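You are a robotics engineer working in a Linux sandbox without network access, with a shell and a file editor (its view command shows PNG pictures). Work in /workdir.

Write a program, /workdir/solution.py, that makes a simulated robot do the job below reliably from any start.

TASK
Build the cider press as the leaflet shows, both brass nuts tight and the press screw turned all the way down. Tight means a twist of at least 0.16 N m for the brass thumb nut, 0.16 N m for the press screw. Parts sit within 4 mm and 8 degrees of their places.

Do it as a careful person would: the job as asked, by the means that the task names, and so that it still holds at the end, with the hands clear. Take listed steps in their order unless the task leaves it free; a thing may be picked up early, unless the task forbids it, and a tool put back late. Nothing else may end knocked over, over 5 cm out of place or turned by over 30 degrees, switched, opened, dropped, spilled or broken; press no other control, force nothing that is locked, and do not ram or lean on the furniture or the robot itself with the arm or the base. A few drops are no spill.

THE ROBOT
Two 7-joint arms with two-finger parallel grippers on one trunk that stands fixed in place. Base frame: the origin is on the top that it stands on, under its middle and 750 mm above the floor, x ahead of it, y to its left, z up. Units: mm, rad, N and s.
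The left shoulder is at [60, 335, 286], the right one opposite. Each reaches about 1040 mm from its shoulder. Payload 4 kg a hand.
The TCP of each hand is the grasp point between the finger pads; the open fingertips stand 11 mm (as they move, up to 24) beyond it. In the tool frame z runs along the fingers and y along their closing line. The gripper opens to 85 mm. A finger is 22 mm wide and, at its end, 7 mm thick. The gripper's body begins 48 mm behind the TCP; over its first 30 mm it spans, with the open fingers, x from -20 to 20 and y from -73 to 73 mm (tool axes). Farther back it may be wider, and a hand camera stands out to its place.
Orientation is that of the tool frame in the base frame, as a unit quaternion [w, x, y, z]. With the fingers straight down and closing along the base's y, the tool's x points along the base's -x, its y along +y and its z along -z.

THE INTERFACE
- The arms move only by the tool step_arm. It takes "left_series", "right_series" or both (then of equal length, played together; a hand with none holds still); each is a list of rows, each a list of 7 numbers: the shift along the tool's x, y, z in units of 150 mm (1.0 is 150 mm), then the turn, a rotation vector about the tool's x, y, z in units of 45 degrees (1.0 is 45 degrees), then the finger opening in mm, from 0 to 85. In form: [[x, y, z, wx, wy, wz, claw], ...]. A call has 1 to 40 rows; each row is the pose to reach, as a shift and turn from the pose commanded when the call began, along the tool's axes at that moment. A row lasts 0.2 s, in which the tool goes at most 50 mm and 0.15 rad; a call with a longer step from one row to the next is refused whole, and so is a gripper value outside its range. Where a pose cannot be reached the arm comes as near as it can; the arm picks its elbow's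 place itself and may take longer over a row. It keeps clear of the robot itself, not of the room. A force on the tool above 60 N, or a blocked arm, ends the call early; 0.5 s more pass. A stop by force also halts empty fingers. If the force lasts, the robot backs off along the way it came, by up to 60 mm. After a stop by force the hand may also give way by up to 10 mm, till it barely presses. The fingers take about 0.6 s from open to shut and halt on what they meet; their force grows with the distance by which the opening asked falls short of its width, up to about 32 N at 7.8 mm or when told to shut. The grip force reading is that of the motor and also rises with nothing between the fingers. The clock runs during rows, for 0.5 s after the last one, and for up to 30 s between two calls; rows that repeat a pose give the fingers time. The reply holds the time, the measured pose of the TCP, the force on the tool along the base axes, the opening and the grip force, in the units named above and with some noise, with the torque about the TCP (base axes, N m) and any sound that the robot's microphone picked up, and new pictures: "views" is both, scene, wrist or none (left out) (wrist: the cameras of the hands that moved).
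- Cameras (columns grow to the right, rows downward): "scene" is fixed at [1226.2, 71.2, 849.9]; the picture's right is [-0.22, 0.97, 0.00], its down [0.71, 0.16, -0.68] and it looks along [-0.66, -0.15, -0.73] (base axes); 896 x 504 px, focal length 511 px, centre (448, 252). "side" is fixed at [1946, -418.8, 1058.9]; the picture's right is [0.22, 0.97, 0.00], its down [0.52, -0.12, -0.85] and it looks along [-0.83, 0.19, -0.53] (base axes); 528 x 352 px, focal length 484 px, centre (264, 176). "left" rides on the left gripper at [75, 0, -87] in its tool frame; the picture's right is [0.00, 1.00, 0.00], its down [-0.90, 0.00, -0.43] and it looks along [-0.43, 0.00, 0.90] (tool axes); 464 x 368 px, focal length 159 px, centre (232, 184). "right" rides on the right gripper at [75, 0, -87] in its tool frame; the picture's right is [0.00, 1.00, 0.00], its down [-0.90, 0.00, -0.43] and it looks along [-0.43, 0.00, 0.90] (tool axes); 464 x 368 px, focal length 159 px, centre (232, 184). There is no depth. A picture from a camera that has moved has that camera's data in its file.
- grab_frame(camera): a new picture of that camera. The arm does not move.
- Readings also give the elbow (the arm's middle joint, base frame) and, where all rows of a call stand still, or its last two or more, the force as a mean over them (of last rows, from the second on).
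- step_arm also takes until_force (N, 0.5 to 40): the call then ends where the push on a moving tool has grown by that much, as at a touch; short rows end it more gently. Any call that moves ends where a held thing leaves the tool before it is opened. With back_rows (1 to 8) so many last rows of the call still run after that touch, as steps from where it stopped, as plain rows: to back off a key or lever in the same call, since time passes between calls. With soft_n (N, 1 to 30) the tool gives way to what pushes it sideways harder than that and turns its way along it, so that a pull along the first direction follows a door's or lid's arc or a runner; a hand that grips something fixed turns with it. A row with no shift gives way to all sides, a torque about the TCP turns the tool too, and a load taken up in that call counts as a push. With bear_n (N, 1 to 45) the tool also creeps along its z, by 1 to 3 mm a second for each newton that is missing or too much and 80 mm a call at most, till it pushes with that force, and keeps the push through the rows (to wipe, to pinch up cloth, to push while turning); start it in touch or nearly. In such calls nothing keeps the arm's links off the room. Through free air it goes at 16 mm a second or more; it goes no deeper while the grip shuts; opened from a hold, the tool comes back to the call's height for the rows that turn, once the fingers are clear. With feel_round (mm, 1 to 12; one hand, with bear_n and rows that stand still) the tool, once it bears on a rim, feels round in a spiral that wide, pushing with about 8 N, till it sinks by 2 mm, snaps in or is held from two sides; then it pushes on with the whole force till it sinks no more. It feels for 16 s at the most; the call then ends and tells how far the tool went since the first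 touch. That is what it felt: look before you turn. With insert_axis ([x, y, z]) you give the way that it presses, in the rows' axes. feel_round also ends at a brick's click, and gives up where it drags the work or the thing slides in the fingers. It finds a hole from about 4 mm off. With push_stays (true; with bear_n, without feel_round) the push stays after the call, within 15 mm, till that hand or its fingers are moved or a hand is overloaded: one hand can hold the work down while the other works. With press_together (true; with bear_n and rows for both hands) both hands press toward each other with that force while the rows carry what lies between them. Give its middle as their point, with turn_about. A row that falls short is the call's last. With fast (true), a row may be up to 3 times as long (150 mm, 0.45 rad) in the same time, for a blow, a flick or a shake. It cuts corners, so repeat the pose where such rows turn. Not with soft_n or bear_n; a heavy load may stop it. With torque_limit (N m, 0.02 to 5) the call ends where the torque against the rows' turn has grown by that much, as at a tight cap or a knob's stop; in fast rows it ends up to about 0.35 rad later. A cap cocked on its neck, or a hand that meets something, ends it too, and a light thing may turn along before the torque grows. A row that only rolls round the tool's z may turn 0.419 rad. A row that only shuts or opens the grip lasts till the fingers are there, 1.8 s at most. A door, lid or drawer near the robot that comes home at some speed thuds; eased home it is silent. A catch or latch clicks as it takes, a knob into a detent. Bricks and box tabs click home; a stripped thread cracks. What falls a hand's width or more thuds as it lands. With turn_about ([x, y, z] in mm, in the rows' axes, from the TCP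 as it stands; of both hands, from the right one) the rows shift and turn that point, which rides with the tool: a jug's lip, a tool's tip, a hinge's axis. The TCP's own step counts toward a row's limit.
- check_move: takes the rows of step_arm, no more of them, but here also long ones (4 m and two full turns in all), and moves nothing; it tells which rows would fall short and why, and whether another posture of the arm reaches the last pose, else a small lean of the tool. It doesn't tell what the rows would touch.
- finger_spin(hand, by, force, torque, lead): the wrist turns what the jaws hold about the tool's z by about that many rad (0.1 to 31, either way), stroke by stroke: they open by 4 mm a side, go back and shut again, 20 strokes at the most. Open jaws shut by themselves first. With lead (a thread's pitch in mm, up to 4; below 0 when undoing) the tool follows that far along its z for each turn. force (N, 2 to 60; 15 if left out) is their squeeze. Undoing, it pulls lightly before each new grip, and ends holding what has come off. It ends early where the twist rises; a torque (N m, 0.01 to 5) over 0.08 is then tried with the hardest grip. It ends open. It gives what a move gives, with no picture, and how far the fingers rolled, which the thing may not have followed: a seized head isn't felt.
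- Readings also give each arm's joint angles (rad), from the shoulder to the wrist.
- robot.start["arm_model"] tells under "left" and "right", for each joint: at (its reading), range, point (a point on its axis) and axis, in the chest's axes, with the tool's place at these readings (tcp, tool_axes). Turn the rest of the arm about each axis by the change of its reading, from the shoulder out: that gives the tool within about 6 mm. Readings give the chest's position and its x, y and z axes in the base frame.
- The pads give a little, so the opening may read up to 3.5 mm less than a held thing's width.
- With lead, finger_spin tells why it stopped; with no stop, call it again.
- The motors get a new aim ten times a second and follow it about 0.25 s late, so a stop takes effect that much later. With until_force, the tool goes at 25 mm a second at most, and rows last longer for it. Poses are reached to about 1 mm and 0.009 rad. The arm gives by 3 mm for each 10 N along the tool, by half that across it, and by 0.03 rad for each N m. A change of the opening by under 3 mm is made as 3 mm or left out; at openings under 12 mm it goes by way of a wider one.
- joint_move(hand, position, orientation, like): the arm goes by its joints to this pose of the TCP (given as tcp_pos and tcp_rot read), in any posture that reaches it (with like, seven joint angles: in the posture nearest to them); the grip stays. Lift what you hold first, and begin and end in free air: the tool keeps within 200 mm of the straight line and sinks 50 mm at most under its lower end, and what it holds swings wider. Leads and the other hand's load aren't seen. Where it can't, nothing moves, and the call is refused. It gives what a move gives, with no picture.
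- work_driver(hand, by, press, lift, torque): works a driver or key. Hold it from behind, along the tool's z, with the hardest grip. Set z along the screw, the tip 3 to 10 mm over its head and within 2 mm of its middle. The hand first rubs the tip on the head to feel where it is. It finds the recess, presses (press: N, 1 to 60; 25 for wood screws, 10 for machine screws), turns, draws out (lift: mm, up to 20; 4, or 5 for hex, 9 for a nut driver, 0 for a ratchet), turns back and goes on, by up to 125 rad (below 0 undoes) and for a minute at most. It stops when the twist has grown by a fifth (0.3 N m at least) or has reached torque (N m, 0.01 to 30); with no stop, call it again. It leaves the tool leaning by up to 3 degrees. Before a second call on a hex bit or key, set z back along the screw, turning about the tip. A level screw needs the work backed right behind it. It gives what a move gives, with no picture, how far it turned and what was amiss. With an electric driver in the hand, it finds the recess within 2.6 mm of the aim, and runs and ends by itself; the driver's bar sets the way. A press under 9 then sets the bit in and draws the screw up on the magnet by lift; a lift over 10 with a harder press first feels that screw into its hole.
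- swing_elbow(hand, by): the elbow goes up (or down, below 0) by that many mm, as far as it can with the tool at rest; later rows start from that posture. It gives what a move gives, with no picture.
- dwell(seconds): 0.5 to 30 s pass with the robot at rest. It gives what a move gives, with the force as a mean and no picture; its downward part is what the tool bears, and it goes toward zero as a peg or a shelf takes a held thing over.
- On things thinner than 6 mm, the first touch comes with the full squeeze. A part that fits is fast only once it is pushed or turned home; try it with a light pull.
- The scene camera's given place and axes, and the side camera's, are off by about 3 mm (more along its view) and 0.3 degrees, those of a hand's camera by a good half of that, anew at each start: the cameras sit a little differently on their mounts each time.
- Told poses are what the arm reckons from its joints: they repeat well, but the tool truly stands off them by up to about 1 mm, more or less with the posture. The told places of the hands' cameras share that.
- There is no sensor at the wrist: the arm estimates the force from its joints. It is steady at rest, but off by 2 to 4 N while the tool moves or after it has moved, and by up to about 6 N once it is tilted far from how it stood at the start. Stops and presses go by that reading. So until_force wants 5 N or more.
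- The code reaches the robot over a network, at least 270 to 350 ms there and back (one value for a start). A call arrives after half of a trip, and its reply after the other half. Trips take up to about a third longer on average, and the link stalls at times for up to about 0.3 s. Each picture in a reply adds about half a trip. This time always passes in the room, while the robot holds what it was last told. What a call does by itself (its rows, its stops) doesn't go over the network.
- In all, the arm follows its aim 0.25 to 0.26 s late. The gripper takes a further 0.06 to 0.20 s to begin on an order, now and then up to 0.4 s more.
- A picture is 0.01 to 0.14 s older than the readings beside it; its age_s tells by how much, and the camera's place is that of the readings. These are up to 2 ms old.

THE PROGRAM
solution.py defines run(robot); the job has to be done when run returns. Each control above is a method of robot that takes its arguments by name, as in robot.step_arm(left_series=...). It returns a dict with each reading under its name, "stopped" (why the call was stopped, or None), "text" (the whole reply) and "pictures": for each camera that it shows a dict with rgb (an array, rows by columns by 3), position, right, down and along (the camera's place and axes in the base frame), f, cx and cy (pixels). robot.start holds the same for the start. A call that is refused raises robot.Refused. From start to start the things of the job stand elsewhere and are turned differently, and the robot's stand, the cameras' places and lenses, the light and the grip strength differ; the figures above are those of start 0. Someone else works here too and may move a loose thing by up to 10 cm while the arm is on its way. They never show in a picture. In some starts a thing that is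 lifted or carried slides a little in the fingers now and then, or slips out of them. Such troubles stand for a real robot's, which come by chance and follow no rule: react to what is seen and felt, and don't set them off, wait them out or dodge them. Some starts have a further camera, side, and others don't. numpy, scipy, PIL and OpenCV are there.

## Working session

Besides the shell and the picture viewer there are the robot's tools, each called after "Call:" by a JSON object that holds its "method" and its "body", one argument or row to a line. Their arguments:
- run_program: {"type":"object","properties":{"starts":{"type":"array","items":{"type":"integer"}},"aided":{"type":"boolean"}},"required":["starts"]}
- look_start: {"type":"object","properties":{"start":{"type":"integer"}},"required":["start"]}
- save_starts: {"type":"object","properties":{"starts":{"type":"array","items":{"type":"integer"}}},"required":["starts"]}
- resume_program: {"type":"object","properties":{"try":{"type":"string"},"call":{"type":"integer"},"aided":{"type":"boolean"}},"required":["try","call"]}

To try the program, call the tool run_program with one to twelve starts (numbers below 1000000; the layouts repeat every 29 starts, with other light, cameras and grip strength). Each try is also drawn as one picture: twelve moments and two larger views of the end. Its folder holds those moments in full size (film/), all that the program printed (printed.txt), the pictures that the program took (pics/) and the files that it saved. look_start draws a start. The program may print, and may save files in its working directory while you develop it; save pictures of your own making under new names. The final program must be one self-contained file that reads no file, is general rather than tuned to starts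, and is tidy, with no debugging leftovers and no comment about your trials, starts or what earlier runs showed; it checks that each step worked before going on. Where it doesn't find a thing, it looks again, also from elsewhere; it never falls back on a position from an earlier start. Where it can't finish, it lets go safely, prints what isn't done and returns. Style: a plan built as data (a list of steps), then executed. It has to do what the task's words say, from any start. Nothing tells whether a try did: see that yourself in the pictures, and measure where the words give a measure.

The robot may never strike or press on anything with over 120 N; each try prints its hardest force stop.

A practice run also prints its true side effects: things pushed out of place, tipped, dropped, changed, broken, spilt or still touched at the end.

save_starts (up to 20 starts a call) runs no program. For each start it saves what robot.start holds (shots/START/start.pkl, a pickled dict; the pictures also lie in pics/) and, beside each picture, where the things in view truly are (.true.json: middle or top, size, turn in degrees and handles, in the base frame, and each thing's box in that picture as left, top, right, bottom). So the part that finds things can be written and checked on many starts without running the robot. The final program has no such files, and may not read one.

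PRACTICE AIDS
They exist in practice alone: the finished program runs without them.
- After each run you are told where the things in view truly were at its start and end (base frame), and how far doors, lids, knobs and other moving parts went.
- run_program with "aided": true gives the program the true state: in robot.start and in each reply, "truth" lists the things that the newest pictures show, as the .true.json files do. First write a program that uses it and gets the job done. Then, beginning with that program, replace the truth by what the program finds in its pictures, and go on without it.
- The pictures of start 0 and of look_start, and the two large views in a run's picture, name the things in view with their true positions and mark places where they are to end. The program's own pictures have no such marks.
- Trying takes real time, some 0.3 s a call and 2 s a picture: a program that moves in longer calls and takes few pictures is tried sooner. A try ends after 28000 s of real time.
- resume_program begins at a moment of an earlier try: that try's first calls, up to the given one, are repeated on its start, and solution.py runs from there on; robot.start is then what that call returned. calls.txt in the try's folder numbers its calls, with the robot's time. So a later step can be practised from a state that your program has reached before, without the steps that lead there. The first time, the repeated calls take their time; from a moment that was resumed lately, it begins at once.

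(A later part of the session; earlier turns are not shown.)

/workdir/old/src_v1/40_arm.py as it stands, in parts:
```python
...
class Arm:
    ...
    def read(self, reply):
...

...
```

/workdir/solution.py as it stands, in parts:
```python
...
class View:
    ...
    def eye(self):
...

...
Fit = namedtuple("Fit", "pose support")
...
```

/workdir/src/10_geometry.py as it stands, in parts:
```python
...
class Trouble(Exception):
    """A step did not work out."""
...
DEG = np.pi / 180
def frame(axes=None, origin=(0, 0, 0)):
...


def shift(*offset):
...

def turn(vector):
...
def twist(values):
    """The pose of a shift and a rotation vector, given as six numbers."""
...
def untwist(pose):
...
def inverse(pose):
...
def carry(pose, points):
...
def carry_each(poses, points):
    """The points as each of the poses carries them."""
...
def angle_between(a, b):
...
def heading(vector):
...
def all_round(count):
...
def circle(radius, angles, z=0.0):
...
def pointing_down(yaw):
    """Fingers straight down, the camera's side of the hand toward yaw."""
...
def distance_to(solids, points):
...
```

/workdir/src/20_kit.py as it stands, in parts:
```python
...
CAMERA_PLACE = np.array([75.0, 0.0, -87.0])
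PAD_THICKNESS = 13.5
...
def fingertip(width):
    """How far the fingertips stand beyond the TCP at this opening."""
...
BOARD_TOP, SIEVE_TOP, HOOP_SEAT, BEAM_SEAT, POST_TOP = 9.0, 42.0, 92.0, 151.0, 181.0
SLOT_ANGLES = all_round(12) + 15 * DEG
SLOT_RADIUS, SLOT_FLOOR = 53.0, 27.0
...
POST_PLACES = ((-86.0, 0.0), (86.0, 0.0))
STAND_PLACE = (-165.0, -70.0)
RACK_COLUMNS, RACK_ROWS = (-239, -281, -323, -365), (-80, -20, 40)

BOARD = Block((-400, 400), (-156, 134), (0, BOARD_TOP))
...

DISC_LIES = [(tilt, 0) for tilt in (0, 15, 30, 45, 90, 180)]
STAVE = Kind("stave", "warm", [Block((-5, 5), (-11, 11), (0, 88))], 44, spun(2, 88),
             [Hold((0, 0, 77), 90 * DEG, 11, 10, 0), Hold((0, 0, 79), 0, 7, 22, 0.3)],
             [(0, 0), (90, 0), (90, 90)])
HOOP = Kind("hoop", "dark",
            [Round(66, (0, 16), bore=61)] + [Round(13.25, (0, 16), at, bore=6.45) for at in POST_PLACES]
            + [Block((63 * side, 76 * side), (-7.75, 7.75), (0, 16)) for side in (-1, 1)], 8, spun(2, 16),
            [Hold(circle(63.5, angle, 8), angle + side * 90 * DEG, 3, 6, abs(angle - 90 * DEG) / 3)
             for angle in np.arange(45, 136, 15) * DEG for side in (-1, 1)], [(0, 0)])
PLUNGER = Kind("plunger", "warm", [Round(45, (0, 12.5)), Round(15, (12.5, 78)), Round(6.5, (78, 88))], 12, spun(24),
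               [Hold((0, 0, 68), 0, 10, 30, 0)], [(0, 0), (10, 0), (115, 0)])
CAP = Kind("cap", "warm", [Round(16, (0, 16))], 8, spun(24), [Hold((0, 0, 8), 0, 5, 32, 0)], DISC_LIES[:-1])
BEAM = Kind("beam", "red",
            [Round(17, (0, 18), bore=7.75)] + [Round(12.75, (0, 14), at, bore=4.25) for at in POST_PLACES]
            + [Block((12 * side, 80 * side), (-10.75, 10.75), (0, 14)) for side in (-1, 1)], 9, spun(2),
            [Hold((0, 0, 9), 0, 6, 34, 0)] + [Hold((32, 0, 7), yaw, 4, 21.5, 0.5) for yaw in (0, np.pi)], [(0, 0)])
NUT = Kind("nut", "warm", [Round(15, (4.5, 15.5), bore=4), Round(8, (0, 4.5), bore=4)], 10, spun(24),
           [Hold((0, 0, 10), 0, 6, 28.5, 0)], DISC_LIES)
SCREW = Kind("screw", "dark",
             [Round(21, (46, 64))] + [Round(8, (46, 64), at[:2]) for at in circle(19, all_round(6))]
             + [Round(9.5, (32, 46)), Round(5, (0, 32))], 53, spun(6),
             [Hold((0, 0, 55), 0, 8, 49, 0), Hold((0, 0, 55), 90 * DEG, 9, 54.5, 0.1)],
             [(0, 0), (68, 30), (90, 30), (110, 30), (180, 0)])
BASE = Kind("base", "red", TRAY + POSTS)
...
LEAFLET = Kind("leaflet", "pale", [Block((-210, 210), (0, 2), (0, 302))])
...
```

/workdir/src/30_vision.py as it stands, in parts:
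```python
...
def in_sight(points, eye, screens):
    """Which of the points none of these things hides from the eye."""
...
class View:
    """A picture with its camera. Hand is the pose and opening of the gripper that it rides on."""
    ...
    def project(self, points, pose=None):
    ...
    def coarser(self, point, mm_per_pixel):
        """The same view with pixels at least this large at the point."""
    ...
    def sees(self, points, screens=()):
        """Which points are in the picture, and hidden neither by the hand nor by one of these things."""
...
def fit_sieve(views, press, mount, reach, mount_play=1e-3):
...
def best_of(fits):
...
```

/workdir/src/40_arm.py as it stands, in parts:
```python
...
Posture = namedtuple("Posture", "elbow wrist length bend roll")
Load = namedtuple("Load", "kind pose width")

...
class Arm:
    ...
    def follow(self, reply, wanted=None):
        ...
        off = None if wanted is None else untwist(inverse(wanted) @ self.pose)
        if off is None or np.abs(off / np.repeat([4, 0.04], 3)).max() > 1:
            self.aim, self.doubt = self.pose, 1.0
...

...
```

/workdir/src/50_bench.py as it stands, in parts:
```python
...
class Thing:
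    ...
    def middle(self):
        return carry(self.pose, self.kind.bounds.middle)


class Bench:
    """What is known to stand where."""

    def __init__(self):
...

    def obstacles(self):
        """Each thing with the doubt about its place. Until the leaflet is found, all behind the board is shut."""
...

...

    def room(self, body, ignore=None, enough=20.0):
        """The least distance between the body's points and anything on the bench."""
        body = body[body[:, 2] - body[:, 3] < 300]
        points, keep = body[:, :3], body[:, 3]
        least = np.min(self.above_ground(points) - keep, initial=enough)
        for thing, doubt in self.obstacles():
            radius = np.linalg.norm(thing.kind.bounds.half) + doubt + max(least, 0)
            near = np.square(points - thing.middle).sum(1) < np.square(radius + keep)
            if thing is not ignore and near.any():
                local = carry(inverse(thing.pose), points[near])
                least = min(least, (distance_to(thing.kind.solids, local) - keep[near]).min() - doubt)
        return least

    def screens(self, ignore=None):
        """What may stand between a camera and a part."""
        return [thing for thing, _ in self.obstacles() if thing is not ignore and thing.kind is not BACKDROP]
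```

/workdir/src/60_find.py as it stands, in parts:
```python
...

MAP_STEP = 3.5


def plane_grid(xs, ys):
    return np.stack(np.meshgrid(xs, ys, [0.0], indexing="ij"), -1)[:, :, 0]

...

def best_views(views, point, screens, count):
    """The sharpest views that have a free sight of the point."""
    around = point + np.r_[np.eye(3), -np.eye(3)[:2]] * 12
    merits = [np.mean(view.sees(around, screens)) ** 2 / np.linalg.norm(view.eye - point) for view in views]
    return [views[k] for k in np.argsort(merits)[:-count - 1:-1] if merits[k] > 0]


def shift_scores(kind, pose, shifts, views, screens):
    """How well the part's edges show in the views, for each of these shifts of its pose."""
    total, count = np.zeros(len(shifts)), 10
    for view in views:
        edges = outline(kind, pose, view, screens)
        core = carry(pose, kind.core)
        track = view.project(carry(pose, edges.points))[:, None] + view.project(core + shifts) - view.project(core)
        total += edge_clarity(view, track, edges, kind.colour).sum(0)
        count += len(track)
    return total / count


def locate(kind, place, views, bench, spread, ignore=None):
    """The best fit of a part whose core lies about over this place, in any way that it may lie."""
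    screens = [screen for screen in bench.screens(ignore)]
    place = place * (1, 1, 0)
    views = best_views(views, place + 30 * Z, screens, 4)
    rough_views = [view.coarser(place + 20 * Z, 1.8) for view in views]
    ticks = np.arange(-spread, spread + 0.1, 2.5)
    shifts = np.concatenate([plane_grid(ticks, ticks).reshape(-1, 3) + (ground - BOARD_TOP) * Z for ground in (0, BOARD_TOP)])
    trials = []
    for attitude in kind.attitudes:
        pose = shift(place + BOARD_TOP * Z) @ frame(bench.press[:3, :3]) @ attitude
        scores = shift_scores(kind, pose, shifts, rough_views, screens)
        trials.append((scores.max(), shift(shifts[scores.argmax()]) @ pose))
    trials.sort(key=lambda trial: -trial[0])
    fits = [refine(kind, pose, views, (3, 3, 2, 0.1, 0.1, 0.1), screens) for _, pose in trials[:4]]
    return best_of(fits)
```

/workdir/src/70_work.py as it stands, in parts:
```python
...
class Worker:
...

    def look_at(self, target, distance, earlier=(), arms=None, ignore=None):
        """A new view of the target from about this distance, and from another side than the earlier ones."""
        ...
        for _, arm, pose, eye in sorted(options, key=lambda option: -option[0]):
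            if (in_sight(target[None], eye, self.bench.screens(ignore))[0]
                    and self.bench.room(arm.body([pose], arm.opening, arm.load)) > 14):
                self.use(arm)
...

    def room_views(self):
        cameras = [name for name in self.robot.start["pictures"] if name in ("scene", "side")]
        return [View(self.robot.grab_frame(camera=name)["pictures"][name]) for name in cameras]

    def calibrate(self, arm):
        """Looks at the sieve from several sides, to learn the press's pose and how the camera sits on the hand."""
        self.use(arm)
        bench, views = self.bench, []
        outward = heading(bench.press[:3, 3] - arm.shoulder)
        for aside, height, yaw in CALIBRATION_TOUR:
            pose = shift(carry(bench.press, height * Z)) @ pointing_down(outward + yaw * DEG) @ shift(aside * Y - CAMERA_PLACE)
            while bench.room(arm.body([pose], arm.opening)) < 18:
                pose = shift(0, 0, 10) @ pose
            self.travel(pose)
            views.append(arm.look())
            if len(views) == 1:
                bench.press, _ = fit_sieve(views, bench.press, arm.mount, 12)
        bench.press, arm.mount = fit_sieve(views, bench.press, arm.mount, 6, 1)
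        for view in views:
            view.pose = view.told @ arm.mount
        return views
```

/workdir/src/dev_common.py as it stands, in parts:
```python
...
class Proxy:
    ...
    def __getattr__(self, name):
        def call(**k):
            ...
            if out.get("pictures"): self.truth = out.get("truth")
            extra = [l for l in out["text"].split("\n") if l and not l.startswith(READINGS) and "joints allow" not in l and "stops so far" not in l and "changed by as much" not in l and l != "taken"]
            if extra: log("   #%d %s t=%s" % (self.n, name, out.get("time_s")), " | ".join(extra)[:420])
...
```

View /workdir/tmp/a.png

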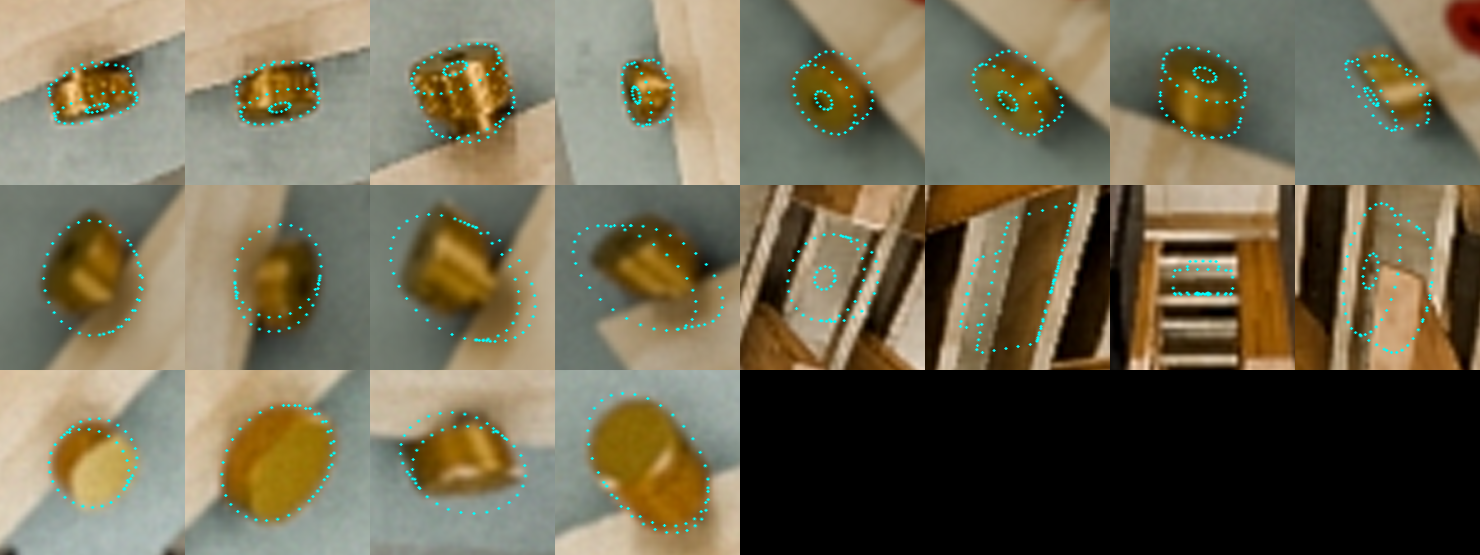

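```bash
cd /workdir && python - <<'E'
p='src/60_find.py'
s=open(p).read()
a=s.index('def best_views')
s=s[:a]+'''def best_views(views, point, screens, count):
    """The sharpest views that have a free sight of what is round the point."""
    around = point + np.r_[np.eye(3), -np.eye(3)[:2]] * 12
    merits = [np.mean(view.sees(around, screens)) ** 2 / np.linalg.norm(view.eye - point) for view in views]
    return [views[k] for k in np.argsort(merits)[:-count - 1:-1] if merits[k] > 0]


def shift_scores(kind, pose, shifts, views, screens):
    """How well the part's edges show in the views, for each of these shifts of its pose."""
    total, count = np.zeros(len(shifts)), 10
    core = carry(pose, kind.core)
    for view in views:
        edges = outline(kind, pose, view, screens)
        track = view.project(carry(pose, edges.points))[:, None] + view.project(core + shifts) - view.project(core)
        total += edge_clarity(view, track, edges, kind.colour).sum(0)
        count += len(track)
    return total / count


def levelled(fit, bench):
    """The fit's pose set upright on the ground under it, if it is nearly so and there is room for that; else None."""
    kind = fit.kind
    core = carry(fit.pose, kind.core)
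    ground = core[2] - bench.above_ground(core)
    level = shift(*core[:2], BOARD_TOP * (ground > BOARD_TOP - 0.01)) @ turn(Z * heading(fit.pose[:3, 0]))
    near = angle_between(fit.pose[:3, 2], Z) < 12 * DEG and np.linalg.norm(carry(level, kind.core) - core) < 4
    return level if near and bench.above_ground(carry(level, kind.skin)).min() > -1 else None


def locate(kind, place, views, bench, ignore=None, spread=10):
    """The best fit of a part whose core lies about over this place, in any way that it can lie there."""
    screens, place = bench.screens(ignore), place * (1, 1, 0)
    views = best_views(views, place + (BOARD_TOP + kind.bounds.high[2]) * Z, screens, 4)
    rough_views = [view.coarser(place + 20 * Z, 1.8) for view in views]
    ticks = np.arange(-spread, spread + 0.1, 2.5)
    shifts = np.concatenate([plane_grid(ticks, ticks).reshape(-1, 3) - drop * Z for drop in (0, BOARD_TOP)])
    trials = []
    for attitude in kind.attitudes:
        pose = shift(place + BOARD_TOP * Z) @ frame(bench.press[:3, :3]) @ attitude
        lowest = carry(pose, kind.skin)
        lowest = lowest[np.argsort(lowest[:, 2])[:120:3]]
        scores = shift_scores(kind, pose, shifts, rough_views, screens)
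        scores *= bench.above_ground(lowest + shifts[:, None]).min(1) > -3
        trials.append((scores.max(), shift(shifts[scores.argmax()]) @ pose))
    fits = [Fit(kind, trials[0][1], 0.0)]
    for _, pose in sorted(trials, key=lambda trial: -trial[0])[:5]:
        fit = refine(kind, pose, views, FREE_PLAY, screens)
        level = levelled(fit, bench)
        if level is not None:
            fit = refine(kind, level, views, LEVEL_PLAY, screens)
        if bench.room(np.insert(carry(fit.pose, kind.skin), 3, 0, 1), ignore) > -5.5:
            fits.append(fit)
    return best_of(fits)


def take_stock(wanted, views, far_views, bench):
    """Finds the loose parts of these kinds, each as often as it is named. Far views only help to suggest places."""
    bench.loose = []
    if STAVE in wanted:
        bench.loose = [Thing(STAVE, bench.press @ place) for place in RACK_PLACES]
        for stave in list(bench.loose):
            screens = bench.screens(stave)
            close = best_views(views, carry(stave.pose, 80 * Z), screens, 4)
            if refine(STAVE, stave.pose, close, LEVEL_PLAY, screens).support < FAINT:
                bench.loose.remove(stave)
    for kinds in LOOK_ALIKES:
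        missing = sum(kind in kinds for kind in wanted) - sum(thing.kind in kinds for thing in bench.loose)
        if missing > 0:
            found = [(best_of(locate(kind, place, views, bench) for kind in kinds), match)
                     for place, match in likely_places(kinds[0], views + far_views, bench, missing + 3)]
            found.sort(key=lambda pair: -pair[0].support - 0.5 * pair[1])
            bench.loose += [Thing(fit.kind, fit.pose) for fit, _ in found[:missing] if fit.support > FAINT]
'''
s=s.replace('''MAP_STEP = 3.5
''','''MAP_STEP = 3.5
FREE_PLAY, LEVEL_PLAY = (3, 3, 2, 0.1, 0.1, 0.1), (3, 3, 1e-3, 1e-5, 1e-5, 0.1)
FAINT, CLEAR = 0.22, 0.35
LOOK_ALIKES = ((HOOP,), (BEAM,), (PLUNGER,), (SCREW,), (NUT, CAP), (STAVE,))
''')
open(p,'w').write(s)

p='src/20_kit.py'
s=open(p).read()
s=s.replace("(0, 15, 30, 45, 90, 180)","(0, 15, 30, 45, 60, 90, 180)")
s=s.replace('''RACK_COLUMNS, RACK_ROWS = (-239, -281, -323, -365), (-80, -20, 40)
''','''RACK_COLUMNS = (-239, -281, -323, -365)
RACK_PLACES = [shift(x, y, BOARD_TOP) for x in RACK_COLUMNS for y in (-80, -20, 40)]
''')
open(p,'w').write(s)

p='src/50_bench.py'
s=open(p).read()
a=s.index('    def room(')
b=s.index('    def screens')
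s=s[:a]+'''    def room(self, body, ignore=None, enough=20.0):
        """The least distance between the body's points and anything on the bench."""
        body = body[body[:, 2] - body[:, 3] < 300]
        return self.room_beside(body, ignore, np.min(self.above_ground(body[:, :3]) - body[:, 3], initial=enough))

    def room_beside(self, body, ignore, least):
        """The same as room, the ground left out."""
        points, keep = body[:, :3], body[:, 3]
        for thing, doubt in self.obstacles():
            radius = np.linalg.norm(thing.kind.bounds.half) + doubt + max(least, 0)
            near = np.square(points - thing.middle).sum(1) < np.square(radius + keep)
            if thing is not ignore and near.any():
                local = carry(inverse(thing.pose), points[near])
                least = min(least, (distance_to(thing.kind.solids, local) - keep[near]).min() - doubt)
        return least

'''+s[b:]
s=s.replace('''    def obstacles(self):''','''    def move_press(self, press):
        for thing in self.seated:
            thing.pose = press @ inverse(self.press) @ thing.pose
        self.press = press

    def obstacles(self):''')
s=s.replace('''        return carry(self.pose, self.kind.bounds.middle)
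''','''        return carry(self.pose, self.kind.bounds.middle)

    @property
    def core(self):
        return carry(self.pose, self.kind.core)
''')
open(p,'w').write(s)

p='src/40_arm.py'
s=open(p).read()
s=s.replace('Load = namedtuple("Load", "kind pose width")','Load = namedtuple("Load", "kind pose width origin")')
s=s.replace('np.repeat([4, 0.04], 3)','np.repeat([7, 0.05], 3)')
open(p,'w').write(s)
E
cat > src/65_grasp.py <<'E'


# ---------------------------------------------------------------- choosing a grasp

APPROACH, OPEN_BY, LET_GO_BY = 45.0, 14.0, 8.0
GRASP_TILTS = np.array([0, 7.5, 15, 25, 35, 45, 55, 65]) * DEG
# How much of a hold's depth the pads take, how far off their middle, and what that costs.
BITES = ((1, 0, 0), (1, 3, 0.1), (1, -3, 0.1), (0.6, 0, 0.2), (0.6, 6, 0.35), (0.6, -6, 0.35))
Transfer = namedtuple("Transfer", "arm grasp width goal")


@functools.lru_cache
def grasps_of(kind, most_tilt):
    """Poses of the hand in the part's frame, the part's width there, and their costs."""
    tilts = np.union1d(GRASP_TILTS, -GRASP_TILTS)
    grasps = []
    for hold, tilt, (share, aside, cost) in itertools.product(kind.holds, tilts[np.abs(tilts) <= most_tilt], BITES):
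        if most_tilt > 0 or not aside:
            pose = (shift(hold.point) @ pointing_down(hold.yaw) @ turn(Y * tilt)
                    @ shift(aside, 0, share * hold.depth - fingertip(hold.width)))
            grasps += [(twin @ pose, hold.width, hold.cost + cost + 0.6 * abs(tilt)) for twin in kind.twins]
    return tuple(map(np.array, zip(*grasps)))


def plan_transfer(thing, goals, bench, arms, most_tilt=np.pi, rise=APPROACH):
    """The best arm (the first is favoured), grasp and goal to take the thing to one of the goals, coming
    down on it from this far up; None if there is no way."""
    grasps, widths, costs = grasps_of(thing.kind, most_tilt)
    picks, places = thing.pose @ grasps, goals @ grasps[:, None]
    corners = np.stack([np.stack([x + 0 * widths, y * (widths / 2 + PAD_THICKNESS), fingertip(widths)], -1)
                        for x, y in itertools.product((-11, 11), (-1, 1))], 1)
    afloat = np.minimum(bench.above_ground(carry_each(picks, corners)).min(-1)[:, None],
                        bench.above_ground(carry_each(places, corners[:, None])).min(-1)) > 0.8
    ease = np.array([np.minimum(arm.ease(picks)[:, None], arm.ease(places)) for arm in arms])
    hopes = np.where(afloat & (ease > 0), ease - costs[:, None] - 0.1 * np.arange(len(arms))[:, None, None], -np.inf)

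    @functools.cache
    def room_to_pick(a, g):
        way = [picks[g] @ shift(0, 0, -back) for back in (0, 14, 28, APPROACH)]
        room = bench.room(arms[a].body(way, widths[g] + OPEN_BY), enough=3.5)
        return room if room < 0 else bench.room(arms[a].body(way[:1], widths[g]), thing, room)

    @functools.cache
    def room_to_place(a, width, rounded_pose):
        pose = np.reshape(rounded_pose, (4, 4))
        room = bench.room(arms[a].body([pose, pose @ shift(0, 0, -20)], width + LET_GO_BY), thing, 3.5)
        way = [shift(0, 0, height) @ pose for height in np.arange(0, rise, 20)]
        return room if room < 0 else bench.room(arms[a].body(way, width), thing, room)

    best, best_merit = None, -np.inf
    for a, g, k in zip(*np.unravel_index(np.argsort(-hopes, None), hopes.shape)):
        if hopes[a, g, k] <= best_merit + 0.05:
            break
        room = room_to_pick(a, g)
        if room > 0.8 and hopes[a, g, k] + room / 3.5 - 1 > best_merit:
            room = min(room, room_to_place(a, widths[g], tuple(places[g, k].round(3).ravel())))
            if room > 0.8 and hopes[a, g, k] + room / 3.5 - 1 > best_merit:
                best, best_merit = Transfer(arms[a], grasps[g], widths[g], goals[k]), hopes[a, g, k] + room / 3.5 - 1
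    return best


def resting_places(thing, bench, arms):
    """Free places where the thing can stand upright, to be taken anew from above."""
    if thing.kind is SCREW:
        return bench.press @ shift(*STAND_PLACE, BOARD_TOP) @ SCREW.twins
    if thing.kind is STAVE:
        spots = bench.press @ np.array(RACK_PLACES)
    else:
        spots = np.array([bench.press @ shift(x, y, BOARD_TOP) for x in range(-330, 331, 30) for y in range(-110, 91, 25)])

    def merit(spot):
        skin = carry(spot, thing.kind.skin[thing.kind.skin[:, 2] > (30 if thing.kind is STAVE else -1)])
        reach = max(arm.ease(spot @ pointing_down(yaw)) for arm in arms for yaw in all_round(4))
        return min(bench.room_beside(np.insert(skin, 3, 0, 1), thing, 45.0) / 45, reach)

    merits = np.array([merit(spot) for spot in spots])
    best = [k for k in np.argsort(-merits, kind="stable")[:4] if merits[k] > 0.15]
    return (spots[best, None] @ thing.kind.twins).reshape(-1, 4, 4)
E
python - <<'E'
p='/workdir/src/70_work.py'
s=open(p).read()
a=s.index('    def room_views')
s=s[:a]+'''    def room_views(self):
        cameras = [name for name in self.robot.start["pictures"] if name in ("scene", "side")]
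        return [View(self.robot.grab_frame(camera=name)["pictures"][name]) for name in cameras]

    def calibrate(self, arm):
        """Looks at the sieve from several sides, to learn the press's pose and how the camera sits on the hand."""
        self.use(arm)
        bench, views = self.bench, []
        outward = heading(bench.press[:3, 3] - arm.shoulder)
        for aside, height, yaw in CALIBRATION_TOUR:
            pose = shift(carry(bench.press, height * Z)) @ pointing_down(outward + yaw * DEG) @ shift(aside * Y - CAMERA_PLACE)
            while bench.room(arm.body([pose], arm.opening)) < 18:
                pose = shift(0, 0, 10) @ pose
            self.travel(pose)
            views.append(arm.look())
            if len(views) == 1:
                bench.press, _ = fit_sieve(views, bench.press, arm.mount, 16)
        bench.press, arm.mount = fit_sieve(views, bench.press, arm.mount, 6, 1)
        for view in views:
            view.pose = view.told @ arm.mount
        return views

    def get_bearings(self):
        """Finds the press, takes both hands out of the way and calibrates their cameras. Gives the views taken."""
        hands = {arm.side: (arm.pose, arm.width) for arm in self.arms}
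        views = [View(picture, hand=hands.get(name)) for name, picture in self.robot.start["pictures"].items()]
        self.bench.press = find_press(views)
        for self.arm in self.arms:
            self.arm.opening = 24.0
            self.park()
        return [view for arm in self.arms for view in self.calibrate(arm)]

    def survey(self, wanted, earlier=()):
        """Looks all over the bench and takes stock of the loose parts."""
        bench = self.bench
        views = [self.look_at(carry(bench.press, (*place, 45)), 260, through=True) for place in SURVEY_TOUR] + list(earlier)
        far_views = self.room_views()
        bench.loose, bench.cloth = [], None
        bench.leaflet = bench.leaflet or find_leaflet(views + far_views, bench)
        bench.cloth = find_cloth(views + far_views, bench)
        take_stock(wanted, views, far_views, bench)
'''
s=s.replace('arms=None, ignore=None):','arms=None, ignore=None, through=False):')
s=s.replace('''            if (in_sight(target[None], eye, self.bench.screens(ignore))[0]
''','''            if ((through or in_sight(target[None], eye, self.bench.screens(ignore))[0])
''')
open(p,'w').write(s)
E
cat > src/80_build.py <<'E'


# ---------------------------------------------------------------- building

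HOVER = 10.0
PECKS = np.r_[circle(1.1, all_round(6)[[0, 3, 1, 4, 2, 5]]), circle(2.3, all_round(10))]

# Seat is the part's pose in the press, and guide the thing that it is sighted against. The other numbers are heights
# over the seat: where the way in begins, where the hand lets go, and how much higher it may come to a stop.
Place = namedtuple("Place", "title kind seat guide mouth let_go slack most_tilt", defaults=(0.0, 5.0, np.pi))
# Seat is the part's pose when it is all the way down, and travel how far the thread takes it.
Tighten = namedtuple("Tighten", "title kind seat travel pitch torque")


class Builder(Worker):
    """Carries out the steps of a plan."""

    def __init__(self, robot, plan):
        super().__init__(robot)
        self.to_do = list(plan)

    @property
    def wanted(self):
        return [step.kind for step in self.to_do if isinstance(step, Place)]

    @property
    def ready_arms(self):
        return sorted(self.arms, key=lambda arm: arm is not self.arm)

    def examine(self, kind):
        """Looks closely at the loose things until one proves to be of this kind."""
        bench = self.bench
        kinds = next(kinds for kinds in LOOK_ALIKES if kind in kinds)
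        for thing in sorted((thing for thing in bench.loose if thing.kind in kinds), key=lambda thing: thing.kind is not kind):
            target = thing.core if kind is not STAVE else thing.middle + 25 * thing.pose[:3, 2]
            distance = 120 + 0.5 * np.linalg.norm(kind.bounds.half)
            views = [self.look_at(target, distance, ignore=thing)]
            views.append(self.look_at(target, distance, views, [self.arm], thing))
            fit = best_of(locate(other, thing.core, views, bench, thing) for other in kinds)
            if fit.support < CLEAR:
                bench.loose.remove(thing)
                continue
            thing.kind, thing.pose = fit.kind, fit.pose
            if fit.kind is kind:
                return thing
        raise Trouble(f"no {kind.name} was found")

    def take_hold(self, thing, transfer):
        """Comes up to the thing, makes sure that it is still there, and shuts the fingers on it."""
        self.use(transfer.arm)
        arm = self.arm
        arm.opening = transfer.width + OPEN_BY
        self.travel(thing.pose @ transfer.grasp @ shift(0, 0, -APPROACH))
        fit = refine(thing.kind, thing.pose, [arm.look()], LEVEL_PLAY, self.bench.screens(thing))
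        if fit.support < FAINT:
            raise Trouble(f"the {thing.kind.name} is no longer where it was")
        thing.pose = fit.pose
        hand = thing.pose @ transfer.grasp
        arm.creep(hand @ shift(0, 0, 10 - APPROACH), hand)
        arm.grip(0)
        if not -4 < arm.width - transfer.width < (7 if thing.kind is SCREW else 3):
            arm.grip(transfer.width + OPEN_BY)
            raise Trouble(f"the fingers did not shut on the {thing.kind.name} as they should")

    def pick_up(self, thing, transfer):
        self.take_hold(thing, transfer)
        arm = self.arm
        off = untwist(inverse(arm.pose) @ thing.pose @ transfer.grasp) * (1, 0, 1, 0, 1, 0)
        arm.load = Load(thing.kind, twist(off) @ inverse(transfer.grasp), arm.width, thing.pose)
        self.bench.loose.remove(thing)
        arm.creep(shift(0, 0, APPROACH) @ arm.aim)

    def see_load(self, view):
        """Finds how the part now sits in the fingers."""
        arm, load = self.arm, self.arm.load
        pads = arm.pose @ shift(0, 0, fingertip(load.width) - 8)
        play = (1.5, 0.3, 1e-2, 1e-3, 0.02, 0.03 if load.kind is BEAM else 1e-3)
        fit = refine(load.kind, arm.pose @ load.pose, [view], play, pivot=pads)
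        if fit.support > FAINT:
            arm.load = load._replace(pose=inverse(arm.pose) @ fit.pose)

    def see_guide(self, kind, view):
        """How far what the part goes onto stands from where it was taken to be."""
        bench, arm = self.bench, self.arm
        if kind is BASE:
            sighted = fit_sieve([view], bench.press, arm.mount, 5)
            return sighted[0] @ inverse(bench.press) if sighted else np.eye(4)
        guide = next(thing for thing in bench.seated if thing.kind is kind)
        screens = bench.screens(guide) + [Thing(arm.load.kind, arm.pose @ arm.load.pose)]
        fit = refine(kind, guide.pose, [view], LEVEL_PLAY, screens)
        return fit.pose @ inverse(guide.pose) if fit.support > FAINT else np.eye(4)

    def work_in(self, goal, low_enough):
        """Lowers the part to its goal; where it meets a rim, tries a little to each side. Tells whether it got there."""
        arm = self.arm
        hand = goal @ inverse(arm.load.pose)
        offset, lowest = np.zeros(3), np.inf
        arm.creep(shift(0, 0, arm.aim[2, 3] - hand[2, 3] - 3) @ hand)
        while True:
            arm.feel(shift(offset - 5 * Z) @ hand)
            height = arm.pose[2, 3] - hand[2, 3]
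            if height < low_enough:
                return True
            if height < lowest - 2.5:
                lowest, offsets = height, iter(offset + PECKS)
            backed_off = shift(offset + (height + 4) * Z) @ hand
            offset = next(offsets, None)
            if offset is None:
                return False
            arm.move(backed_off, shift(offset + (height + 4) * Z) @ hand, stride=4.0)

    def let_go(self):
        arm = self.arm
        width, arm.load = arm.load.width, None
        arm.grip(width + LET_GO_BY)
        arm.creep(arm.aim @ shift(0, 0, -APPROACH))

    def set_down(self, goal):
        """Puts the part down on the bench."""
        arm, kind = self.arm, self.arm.load.kind
        self.travel(shift(0, 0, APPROACH) @ goal @ inverse(arm.load.pose))
        self.see_load(arm.look())
        self.work_in(goal, 10.0)
        self.let_go()
        self.bench.loose.insert(0, Thing(kind, goal))

    def see_seated(self, thing, views, rises=(0,)):
        """The best fit of a part on its seat or this far above it, however it is turned."""
        screens = self.bench.screens(thing)
        spins = (0, 20 * DEG, -20 * DEG) if thing.kind is SCREW else (0,)
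        play = (1.5, 1.5, 1e-3 if len(views) == 1 else 2, 0.01, 0.01, 0.1)
        return best_of(refine(thing.kind, shift(0, 0, rise) @ thing.pose @ turn(Z * spin), views, play, screens)
                       for rise in rises for spin in spins)

    def is_seated(self, thing):
        """Whether the pictures show the part on its seat: from where the hand is, else from two more sides."""
        def agrees(fit):
            return fit.support > CLEAR and np.linalg.norm(carry(fit.pose, thing.kind.core) - thing.core) < 3

        views = [self.arm.look()]
        if agrees(self.see_seated(thing, views)):
            return True
        for _ in range(2):
            views.append(self.look_at(carry(thing.pose, thing.kind.bounds.high * Z), 150, views, ignore=thing))
        return agrees(self.see_seated(thing, views, np.arange(0, 25, 4)))

    def place(self, step):
        """Fetches a part, by way of a resting place if it lies awkwardly, and puts it on its seat."""
        bench = self.bench
        for _ in range(3):
            thing = self.examine(step.kind)
            goals = shift(0, 0, step.let_go) @ bench.press @ step.seat @ step.kind.twins
            transfer = plan_transfer(thing, goals, bench, self.ready_arms, step.most_tilt, step.mouth - step.let_go + HOVER)
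            if transfer:
                break
            transfer = plan_transfer(thing, resting_places(thing, bench, self.arms), bench, self.ready_arms)
            if not transfer:
                raise Trouble(f"there is no way to take the {step.kind.name}")
            self.pick_up(thing, transfer)
            self.set_down(transfer.goal)
        else:
            raise Trouble(f"the {step.kind.name} could not be stood upright")
        self.pick_up(thing, transfer)
        arm = self.arm
        self.travel(shift(0, 0, step.mouth - step.let_go + HOVER) @ transfer.goal @ inverse(arm.load.pose))
        view = arm.look()
        self.see_load(view)
        goal = self.see_guide(step.guide, view) @ transfer.goal
        if not self.work_in(goal, step.slack):
            raise Trouble(f"the {step.kind.name} does not go in")
        self.let_go()
        thing.pose = shift(0, 0, -step.let_go) @ goal
        bench.seated.append(thing)
        if not self.is_seated(thing):
            bench.seated.remove(thing)
            raise Trouble(f"the {step.kind.name} is not on its seat")

    def tighten(self, step):
        """Turns a part down its thread until it resists with the torque asked."""
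        bench = self.bench
        seat = bench.press @ step.seat
        thing = min((thing for thing in bench.seated if thing.kind is step.kind),
                    key=lambda thing: np.linalg.norm(thing.pose[:3, 3] - seat[:3, 3]))
        transfer = plan_transfer(thing, thing.pose[None], bench, self.ready_arms, 0.0)
        if not transfer:
            raise Trouble(f"there is no way to take the {step.kind.name}")
        self.take_hold(thing, transfer)
        arm = self.arm
        arm.feel(shift(0, 0, -4) @ arm.aim, 6)
        start = arm.pose[2, 3]
        while True:
            arm.follow(self.robot.finger_spin(hand=arm.side, by=31, force=15, torque=step.torque, lead=step.pitch))
            if arm.reply["stopped"] or start - arm.pose[2, 3] > step.travel + 5:
                break
        outcome, arm.opening = arm.reply["stopped"], arm.width
        arm.creep(shift(0, 0, APPROACH) @ arm.aim)
        if "torque" not in (outcome or ""):
            raise Trouble(f"the {step.kind.name} did not get tight")
        thing.pose = shift(0, 0, seat[2, 3] - thing.pose[2, 3]) @ thing.pose
        if not self.is_seated(thing):
            raise Trouble(f"the {step.kind.name} is not all the way down")

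    def recover(self):
        """Backs out, and puts down what the hand holds where it came from."""
        arm = self.arm
        arm.play(arm.path([arm.raised(arm.aim, arm.aim[2, 3] + APPROACH)], 8.0), until_force=25)
        if arm.load:
            self.set_down(arm.load.origin)

    def build(self):
        self.survey(self.wanted, self.get_bearings())
        while self.to_do:
            step = self.to_do[0]
            for attempt in range(TRIES):
                try:
                    if attempt:
                        self.recover()
                        self.survey(self.wanted)
                    (self.place if isinstance(step, Place) else self.tighten)(step)
                    break
                except (Trouble, self.robot.Refused) as trouble:
                    print(f"{step.title}: {trouble}")
            else:
                self.recover()
                break
            self.to_do.pop(0)
        self.park()


TRIES = 3


def make_plan():
    """The leaflet's steps. The slots beside the posts come first, while the hand has most room there."""
    plan = [Place(f"set stave {number}", STAVE, turn(Z * SLOT_ANGLES[slot]) @ shift(SLOT_RADIUS, 0, SLOT_FLOOR), BASE, 88)
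            for number, slot in enumerate((0, 11, 5, 6, 1, 2, 3, 4, 7, 8, 9, 10), 1)]
    plan += [Place("put the hoop over the posts", HOOP, shift(0, 0, HOOP_SEAT), BASE, POST_TOP - HOOP_SEAT, 20, 1.0),
             Place("put the plunger in", PLUNGER, shift(0, 0, SIEVE_TOP), BASE, 73),
             Place("put the cap on the plunger", CAP, shift(0, 0, 120), PLUNGER, 10, slack=4),
             Place("put the beam on the posts", BEAM, shift(0, 0, BEAM_SEAT), HOOP, POST_TOP - BEAM_SEAT)]
    for number, post in enumerate(POST_PLACES, 1):
        plan += [Place(f"put nut {number} on its post", NUT, shift(*post, 174), BEAM, 7, slack=3, most_tilt=0.0),
                 Tighten(f"tighten nut {number}", NUT, shift(*post, 165), 9, 1.25, 0.3)]
    return plan + [Place("put the screw into the beam", SCREW, shift(0, 0, 146), BEAM, 23),
                   Tighten("turn the screw down", SCREW, shift(0, 0, 137), 9, 1.5, 0.3)]


def run(robot):
    builder = Builder(robot, make_plan())
    builder.build()
    print("Not done: " + "; ".join(step.title for step in builder.to_do) if builder.to_do else "The press is built.")
E
cat > src/dev_trace.py <<'E'
T0 = time.time()
CUR = {}
def desc(kind, pose):
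    B = CUR["b"].bench
    c = carry(inverse(B.press) @ pose, kind.core); ax = (inverse(B.press) @ pose)[:3]
    return "%s(%.1f,%.1f,%.1f t%.0f a%.0f y%.1f)" % (kind.name, *c, np.arccos(np.clip(ax[2, 2], -1, 1)) / DEG, heading(ax[:, 2]) / DEG, heading(ax[:, 0]) / DEG)
def state():
    b = CUR["b"]; B = b.bench; L = b.arm.load
    ts = lambda l: [(t.kind.name, t.pose.copy()) for t in l]
    return dict(press=B.press, loose=ts(B.loose), seated=ts(B.seated), leaflet=B.leaflet.pose if B.leaflet else None, side=b.arm.side,
                load=(L.kind.name, L.pose, L.width, L.origin) if L else None, step=b.to_do[0].title if b.to_do else "", call=b.robot.n, truth=b.robot.truth,
                mounts=[a.mount for a in b.arms], left=len(b.to_do))
def wrap(owner, name, after=None, before=None):
    get, put = (owner.__getitem__, owner.__setitem__) if isinstance(owner, dict) else (lambda n: getattr(owner, n), lambda n, f: setattr(owner, n, f))
    old = get(name)
    def new(*a, **k):
        pre = before(*a, **k) if before else None
        t = time.time()
        out = old(*a, **k)
        if after: after(out, pre, time.time() - t, *a, **k)
        return out
    put(name, new)
import sys
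G = globals()
def caller():
    f = sys._getframe(2)
    while f.f_code.co_name in ("new", "<lambda>", "<genexpr>", "<listcomp>", "look_at", "on_refine", "look"): f = f.f_back
    return f.f_code.co_name
wrap(Arm, "look", lambda v, p, t, arm: keep(caller(), v, **state()))
wrap(Worker, "room_views", lambda vs, p, t, w: [keep("room", v, **state()) for v in vs])
wrap(Worker, "calibrate", lambda o, p, t, w, A: log("FIT", A.side, untwist(w.bench.press) * [1,1,1,1,1,1000], untwist(A.mount) * [1,1,1,1000,1000,1000]))
wrap(G, "take_stock", lambda o, p, t, w, v, f, B: log("STOCK %.0fs" % t, sum(x.kind is STAVE for x in B.loose), [desc(x.kind, x.pose) for x in B.loose if x.kind is not STAVE or abs(x.core[2] - 53) > 3], "leaflet", B.leaflet and desc(LEAFLET, B.leaflet.pose)))
def on_locate(f, p, t, kind, *a, **k):
    if caller() != "take_stock": log("  locate", desc(kind, f.pose), "%.2f %.1fs" % (f.support, t))
wrap(G, "locate", on_locate)
def on_refine(f, p, t, kind, pose, views, *a, **k):
    c = caller()
    if c in ("take_hold", "see_load", "see_guide", "see_seated"):
        fr = CUR["b"].arm.pose if c in ("take_hold", "see_load") else CUR["b"].bench.press
        d = carry(f.pose, kind.core) - carry(pose, kind.core); r = untwist(f.pose @ inverse(pose))[3:] / DEG
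        log("  %s %s sup %.2f d" % (c, kind.name, f.support), fr[:3, :3].T @ d, fr[:3, :3].T @ r, len(views))
wrap(G, "refine", on_refine)
def on_sieve(o, p, t, views, press, *a):
    if caller() == "see_guide": log("  sieve", rel(press, o[0])[[0, 1, 5]] if o else None)
wrap(G, "fit_sieve", on_sieve)
def on_plan(tr, p, t, thing, goals, *a, **k):
    if not tr: return log("  plan none %.1fs" % t, len(goals))
    pk, pl = thing.pose @ tr.grasp, tr.goal @ tr.grasp
    tip = carry(tr.grasp, (0, 0, fingertip(tr.width)))
    log("  plan %s w%.0f tip" % (tr.arm.side, tr.width), tip, "lean %.0f/%.0f" % (angle_between(pk[:3, 2], -Z) / DEG, angle_between(pl[:3, 2], -Z) / DEG), "ease %.2f/%.2f" % (tr.arm.ease(pk), tr.arm.ease(pl)), "->", desc(thing.kind, tr.goal), "%.1fs" % t)
wrap(G, "plan_transfer", on_plan)
wrap(Builder, "take_hold", lambda o, p, t, b, *a: log("  width %.1f" % b.arm.width))
def on_feel(o, p, t, arm, stop, *a):
    log("  feel", "touch" if o else "free", rel(CUR["b"].bench.press, arm.pose @ arm.load.pose if arm.load else arm.pose)[:3], "left %.1f" % (arm.pose[2, 3] - stop[2, 3]), "F", arm.reply[arm.side + "_force"])
wrap(Arm, "feel", on_feel)
def on_follow(o, p, t, arm, reply, wanted=None):
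    if wanted is not None:
        e = untwist(inverse(wanted) @ arm.pose)
        if np.abs(e[:3]).max() > 1.5 or np.abs(e[3:]).max() > .02: log("    off", e[:3], e[3:] * 1000, arm.joints)
wrap(Arm, "follow", on_follow)
for name in ("place", "tighten"):
    wrap(Builder, name, before=lambda b, step: log("== %s  #%d %.0fs" % (step.title, b.robot.n, time.time() - T0)))
_print = print
def print(*a): _print(*a); log("!!", *a)
def run(robot):
    robot = Proxy(robot)
    b = CUR["b"] = Builder(robot, make_plan())
    try:
        trial(b)
        print("Not done: " + "; ".join(step.title for step in b.to_do[:2]) if b.to_do else "The press is built.")
    finally:
        log("END #%d %.0fs" % (robot.n, time.time() - T0)); dump()
def trial(b): b.build()
E
sed -i 's/ and l != "taken"\]/ and l != "taken" and "push on" not in l]/' src/dev_common.py
cat > tmp/t_plan.py <<'E'
from dv import *
class Rob: pass
r=Rob(); r.start=pickle.load(open('/workdir/shots/0/start.pkl','rb'))
arms=[Arm(r,'right'),Arm(r,'left')]
plan=make_plan()
for run in RUNS[int(sys.argv[1]):int(sys.argv[2])]:
    B,vs,room,T=survey(run); t=time.time()
    B.leaflet=find_leaflet(vs+room,B); B.cloth=find_cloth(vs+room,B)
    take_stock([s.kind for s in plan if isinstance(s,Place)],vs,room,B)
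    print(run,'%.0fs'%(time.time()-t),len(B.loose))
    for step in plan:
        if not isinstance(step,Place): continue
        th=[x for x in B.loose if x.kind is step.kind]
        if not th: print('  missing',step.title); continue
        th=th[0]
        for rep in range(2):
            t=time.time()
            goals=shift(0,0,step.let_go)@B.press@step.seat@step.kind.twins
            tr=plan_transfer(th,goals,B,arms,step.most_tilt,step.mouth-step.let_go+HOVER); final=bool(tr)
            if not tr: tr=plan_transfer(th,resting_places(th,B,arms),B,arms)
            if not tr: print('  NONE',desc(B,th),'%.1fs'%(time.time()-t)); break
            pk,pl=th.pose@tr.grasp,tr.goal@tr.grasp
            if step.kind is not STAVE or run==RUNS[0]: print('  ',desc(B,th),tr.arm.side,tr.width,carry(tr.grasp,(0,0,fingertip(tr.width))).round(1),"lean %.0f/%.0f"%(angle_between(pk[:3,2],-Z)/DEG,angle_between(pl[:3,2],-Z)/DEG),"ease %.2f/%.2f"%(tr.arm.ease(pk),tr.arm.ease(pl)),'' if final else '-> rest','%.1fs'%(time.time()-t))
            arms.sort(key=lambda a:a is not tr.arm)
            th.pose=tr.goal
            if final: break
        B.loose.remove(th); th.pose=B.press@step.seat; B.seated.append(th)
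E
cd tmp && (OMP_NUM_THREADS=1 python t_plan.py 0 3 > o1.txt 2>&1 & OMP_NUM_THREADS=1 python t_plan.py 3 6 > o2.txt 2>&1; wait; cat o1.txt o2.txt)
```

```text
016_start10 55s 19
   stave(-239.0,-80.0,53.0 t0 a0 y-0.0) right 10 [-0.   2.8 66.4] lean 15/15 ease 1.00/1.00  0.2s
   stave(-239.0,-20.0,53.0 t0 a0 y-0.0) right 10 [ 0.  -1.5 65.7] lean 8/8 ease 1.00/1.00  0.2s
   stave(-239.0,40.0,53.0 t0 a0 y-0.0) right 10 [ 0.  -2.8 66.4] lean 15/15 ease 1.00/1.00  0.1s
   stave(-281.0,-80.0,53.0 t0 a0 y-0.0) right 10 [-0.  -1.5 65.7] lean 8/8 ease 1.00/1.00  0.2s
   stave(-281.0,-20.0,53.0 t0 a0 y-0.0) left 10 [-0.  0. 66.] lean 0/0 ease 1.00/1.00  0.0s
   stave(-281.0,40.0,53.0 t0 a0 y-0.0) left 10 [-0.  0. 66.] lean 0/0 ease 1.00/1.00  0.0s
   stave(-323.0,-80.0,53.0 t0 a0 y-0.0) left 10 [-0.  0. 66.] lean 0/0 ease 0.85/1.00  0.1s
   stave(-323.0,-20.0,53.0 t0 a0 y-0.0) left 10 [-0.  0. 66.] lean 0/0 ease 1.00/1.00  0.0s
   stave(-323.0,40.0,53.0 t0 a0 y-0.0) left 10 [-0.  0. 66.] lean 0/0 ease 1.00/1.00  0.0s
   stave(-365.0,-80.0,53.0 t0 a0 y-0.0) left 10 [-0.  -4.4 66.5] lean 8/8 ease 1.00/1.00  0.1s
   stave(-365.0,-20.0,53.0 t0 a0 y-0.0) left 10 [-0.  0. 66.] lean 0/0 ease 1.00/1.00  0.0s
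   stave(-365.0,40.0,53.0 t0 a0 y-0.0) left 10 [-0.  0. 66.] lean 0/0 ease 1.00/1.00  0.0s
   hoop(265.2,52.7,17.0 t0 a-160 y0.2) left 6 [ -0.  -63.5   6.2] lean 0/0 ease 1.00/1.00  2.9s
   plunger(-165.9,65.0,21.0 t0 a-40 y20.0) left 30 [-0. -0. 58.] lean 0/0 ease 1.00/1.00  0.1s
   cap(292.6,-134.6,17.0 t0 a55 y-150.1) left 32 [3.4 5.8 7.8] lean 25/25 ease 1.00/1.00  0.2s
   beam(265.0,-61.4,18.0 t0 a-111 y-180.0) left 34.0 [-0.5  0.   5.4] lean 8/8 ease 0.99/1.00  0.2s
   nut(428.0,-131.2,10.0 t0 a-40 y-149.9) left 28.5 [-3.5  6.  10.5] lean 35/35 ease 0.88/1.00 -> rest 0.5s
   nut(180.0,15.0,19.0 t0 a0 y90.0) left 28.5 [0. 0. 4.] lean 0/0 ease 1.00/1.00  0.0s
   nut(117.7,-163.6,15.3 t58 a-95 y-90.1) right 28.5 [ 6.2  1.7 12.9] lean 15/55 ease 1.00/1.00 -> rest 0.5s
   nut(180.0,-60.0,19.0 t0 a0 y30.0) left 28.5 [-0.  0.  4.] lean 0/0 ease 1.00/1.00  0.0s
   screw(-59.7,-148.8,33.4 t92 a118 y-149.5) left 49.0 [-0.4  0.7 47.4] lean 54/45 ease 1.00/1.00  2.8s
017_start29 51s 19
   hoop(266.4,52.8,17.0 t0 a140 y-179.9) left 6 [ 0.  63.5  6.2] lean 0/0 ease 1.00/1.00  2.8s
   plunger(-165.2,64.8,21.0 t0 a-28 y0.0) left 30 [ 0.  0. 58.] lean 0/0 ease 1.00/1.00  0.1s
   cap(282.6,-153.2,17.0 t0 a46 y-120.0) left 32 [5.8 3.4 7.8] lean 25/25 ease 1.00/1.00  0.1s
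   beam(266.0,-60.9,18.0 t0 a-129 y0.2) left 34.0 [ 0.5 -0.   5.4] lean 8/8 ease 1.00/1.00  0.1s
   nut(412.7,-51.3,12.0 t28 a-7 y-0.1) left 28.5 [ 6.4  0.  12.9] lean 27/55 ease 0.67/0.91 -> rest 1.2s
   nut(180.0,-60.0,19.0 t0 a0 y-150.0) left 28.5 [0. 0. 4.] lean 0/0 ease 1.00/1.00  0.0s
  missing put nut 2 on its post
  NONE screw(-181.9,-22.0,34.1 t91 a83 y173.8) 3.2s
017_start33 51s 19
   hoop(265.6,53.0,17.0 t0 a-116 y0.2) left 6 [ 0.  63.5  6.2] lean 0/0 ease 1.00/1.00  2.9s
   plunger(-165.4,65.2,21.0 t0 a-62 y160.0) left 30 [ 0.  0. 58.] lean 0/0 ease 1.00/1.00  0.1s
   cap(148.8,-122.3,17.0 t0 a-22 y89.8) left 32 [-0.2 -0.3  5. ] lean 7/8 ease 1.00/1.00  0.8s
   beam(265.9,-60.9,18.0 t0 a-53 y0.1) left 34.0 [ 0.5 -0.   5.4] lean 7/8 ease 1.00/1.00  0.1s
   nut(66.7,-165.1,11.5 t14 a-87 y-90.0) right 28.5 [-0.  -0.   6.4] lean 14/0 ease 0.55/1.00  0.3s
   nut(312.9,-116.9,19.0 t0 a4 y30.0) left 28.5 [-0.  -0.9  6.5] lean 15/15 ease 0.90/0.93 -> rest 1.7s
   nut(180.0,-10.0,19.0 t0 a0 y-90.0) left 28.5 [0. 0. 4.] lean 0/0 ease 1.00/1.00  0.0s
   screw(-64.3,181.7,25.6 t68 a157 y-147.9) left 49.0 [ 3.4 -6.  58.4] lean 29/65 ease 1.00/1.00  2.2s
017_start35 51s 18
   hoop(290.6,50.1,17.0 t0 a135 y10.4) left 6 [ 0.  63.5  6.2] lean 0/0 ease 1.00/1.00  2.8s
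  missing put the plunger in
   cap(137.8,-145.5,17.0 t0 a-65 y29.8) left 32 [-0.1 -0.4  5. ] lean 7/8 ease 0.95/1.00  0.4s
   beam(265.1,-62.0,18.0 t0 a-150 y-0.3) left 34.0 [0.5 0.  5.4] lean 8/8 ease 1.00/1.00  0.2s
   nut(367.2,-131.7,19.0 t0 a-65 y-89.9) left 28.5 [4.9 4.9 9.3] lean 25/25 ease 1.00/1.00 -> rest 0.6s
   nut(180.0,-35.0,19.0 t0 a0 y150.0) left 28.5 [0. 0. 4.] lean 0/0 ease 1.00/1.00  0.0s
   nut(264.4,-166.0,11.4 t16 a-91 y-90.0) left 28.5 [ 6.8  0.  11.7] lean 29/45 ease 0.94/0.95 -> rest 0.4s
   nut(180.0,-35.0,19.0 t0 a0 y-150.0) left 28.5 [0. 0. 4.] lean 0/0 ease 1.00/1.00  0.0s
  NONE screw(-147.4,-33.3,32.9 t91 a-1 y90.4) 4.1s
017_start38 49s 19
   hoop(264.9,52.0,17.0 t0 a177 y-180.0) left 6 [ 0.  63.5  6.2] lean 0/0 ease 1.00/1.00  2.6s
   plunger(-165.8,65.0,21.0 t0 a-86 y0.0) left 30 [-0.  0. 58.] lean 0/0 ease 1.00/1.00  0.1s
   cap(44.0,-147.9,17.0 t0 a-46 y150.1) left 32 [ 0. -0.  3.] lean 0/0 ease 1.00/1.00  0.7s
  NONE beam(429.5,-98.3,9.0 t0 a124 y90.0) 0.8s
   nut(312.0,-111.1,19.0 t0 a-34 y-89.9) left 28.5 [0.9 0.2 6.5] lean 15/15 ease 1.00/1.00 -> rest 1.5s
   nut(180.0,-10.0,19.0 t0 a0 y15.0) left 28.5 [-0.  0.  4.] lean 0/0 ease 1.00/1.00  0.0s
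   nut(105.5,-164.3,14.1 t52 a-87 y-89.7) right 28.5 [ 6.2  1.7 12.9] lean 11/55 ease 0.96/1.00 -> rest 0.5s
   nut(180.0,-35.0,19.0 t0 a0 y30.0) left 28.5 [-0. -0.  4.] lean 0/0 ease 1.00/1.00  0.0s
   screw(-172.4,-98.7,33.9 t89 a83 y171.8) right 54.5 [ 7.1 -4.1 51.2] lean 25/65 ease 1.00/1.00  1.1s
017_start41 50s 19
   hoop(286.4,66.9,17.0 t0 a-37 y-179.1) left 6 [ 0.  63.5  6.2] lean 0/0 ease 1.00/1.00  2.8s
   plunger(-165.6,65.3,21.0 t0 a57 y20.0) left 30 [-0. -0. 58.] lean 0/0 ease 1.00/1.00  0.1s
   cap(46.0,-144.4,17.0 t0 a-153 y-150.0) left 32 [-0. -0.  3.] lean 0/0 ease 1.00/1.00  0.9s
   beam(263.8,-58.9,18.0 t0 a2 y-179.8) left 34.0 [ 0. -0.  3.] lean 0/0 ease 0.94/1.00  0.1s
   nut(328.8,-116.7,19.0 t0 a-12 y-179.9) left 28.5 [-0.5  0.8  6.5] lean 15/15 ease 0.95/1.00 -> rest 1.8s
   nut(180.0,-60.0,19.0 t0 a0 y-105.0) left 28.5 [0. 0. 4.] lean 0/0 ease 1.00/1.00  0.0s
   nut(274.1,-140.0,19.0 t0 a-107 y-180.0) left 28.5 [-0.7  0.7  6.5] lean 15/15 ease 1.00/1.00 -> rest 1.6s
   nut(180.0,-85.0,19.0 t0 a0 y-105.0) left 28.5 [-0. -0.  4.] lean 0/0 ease 1.00/1.00  0.0s
  NONE screw(-154.2,-32.6,32.8 t91 a15 y106.1) 4.1s
```

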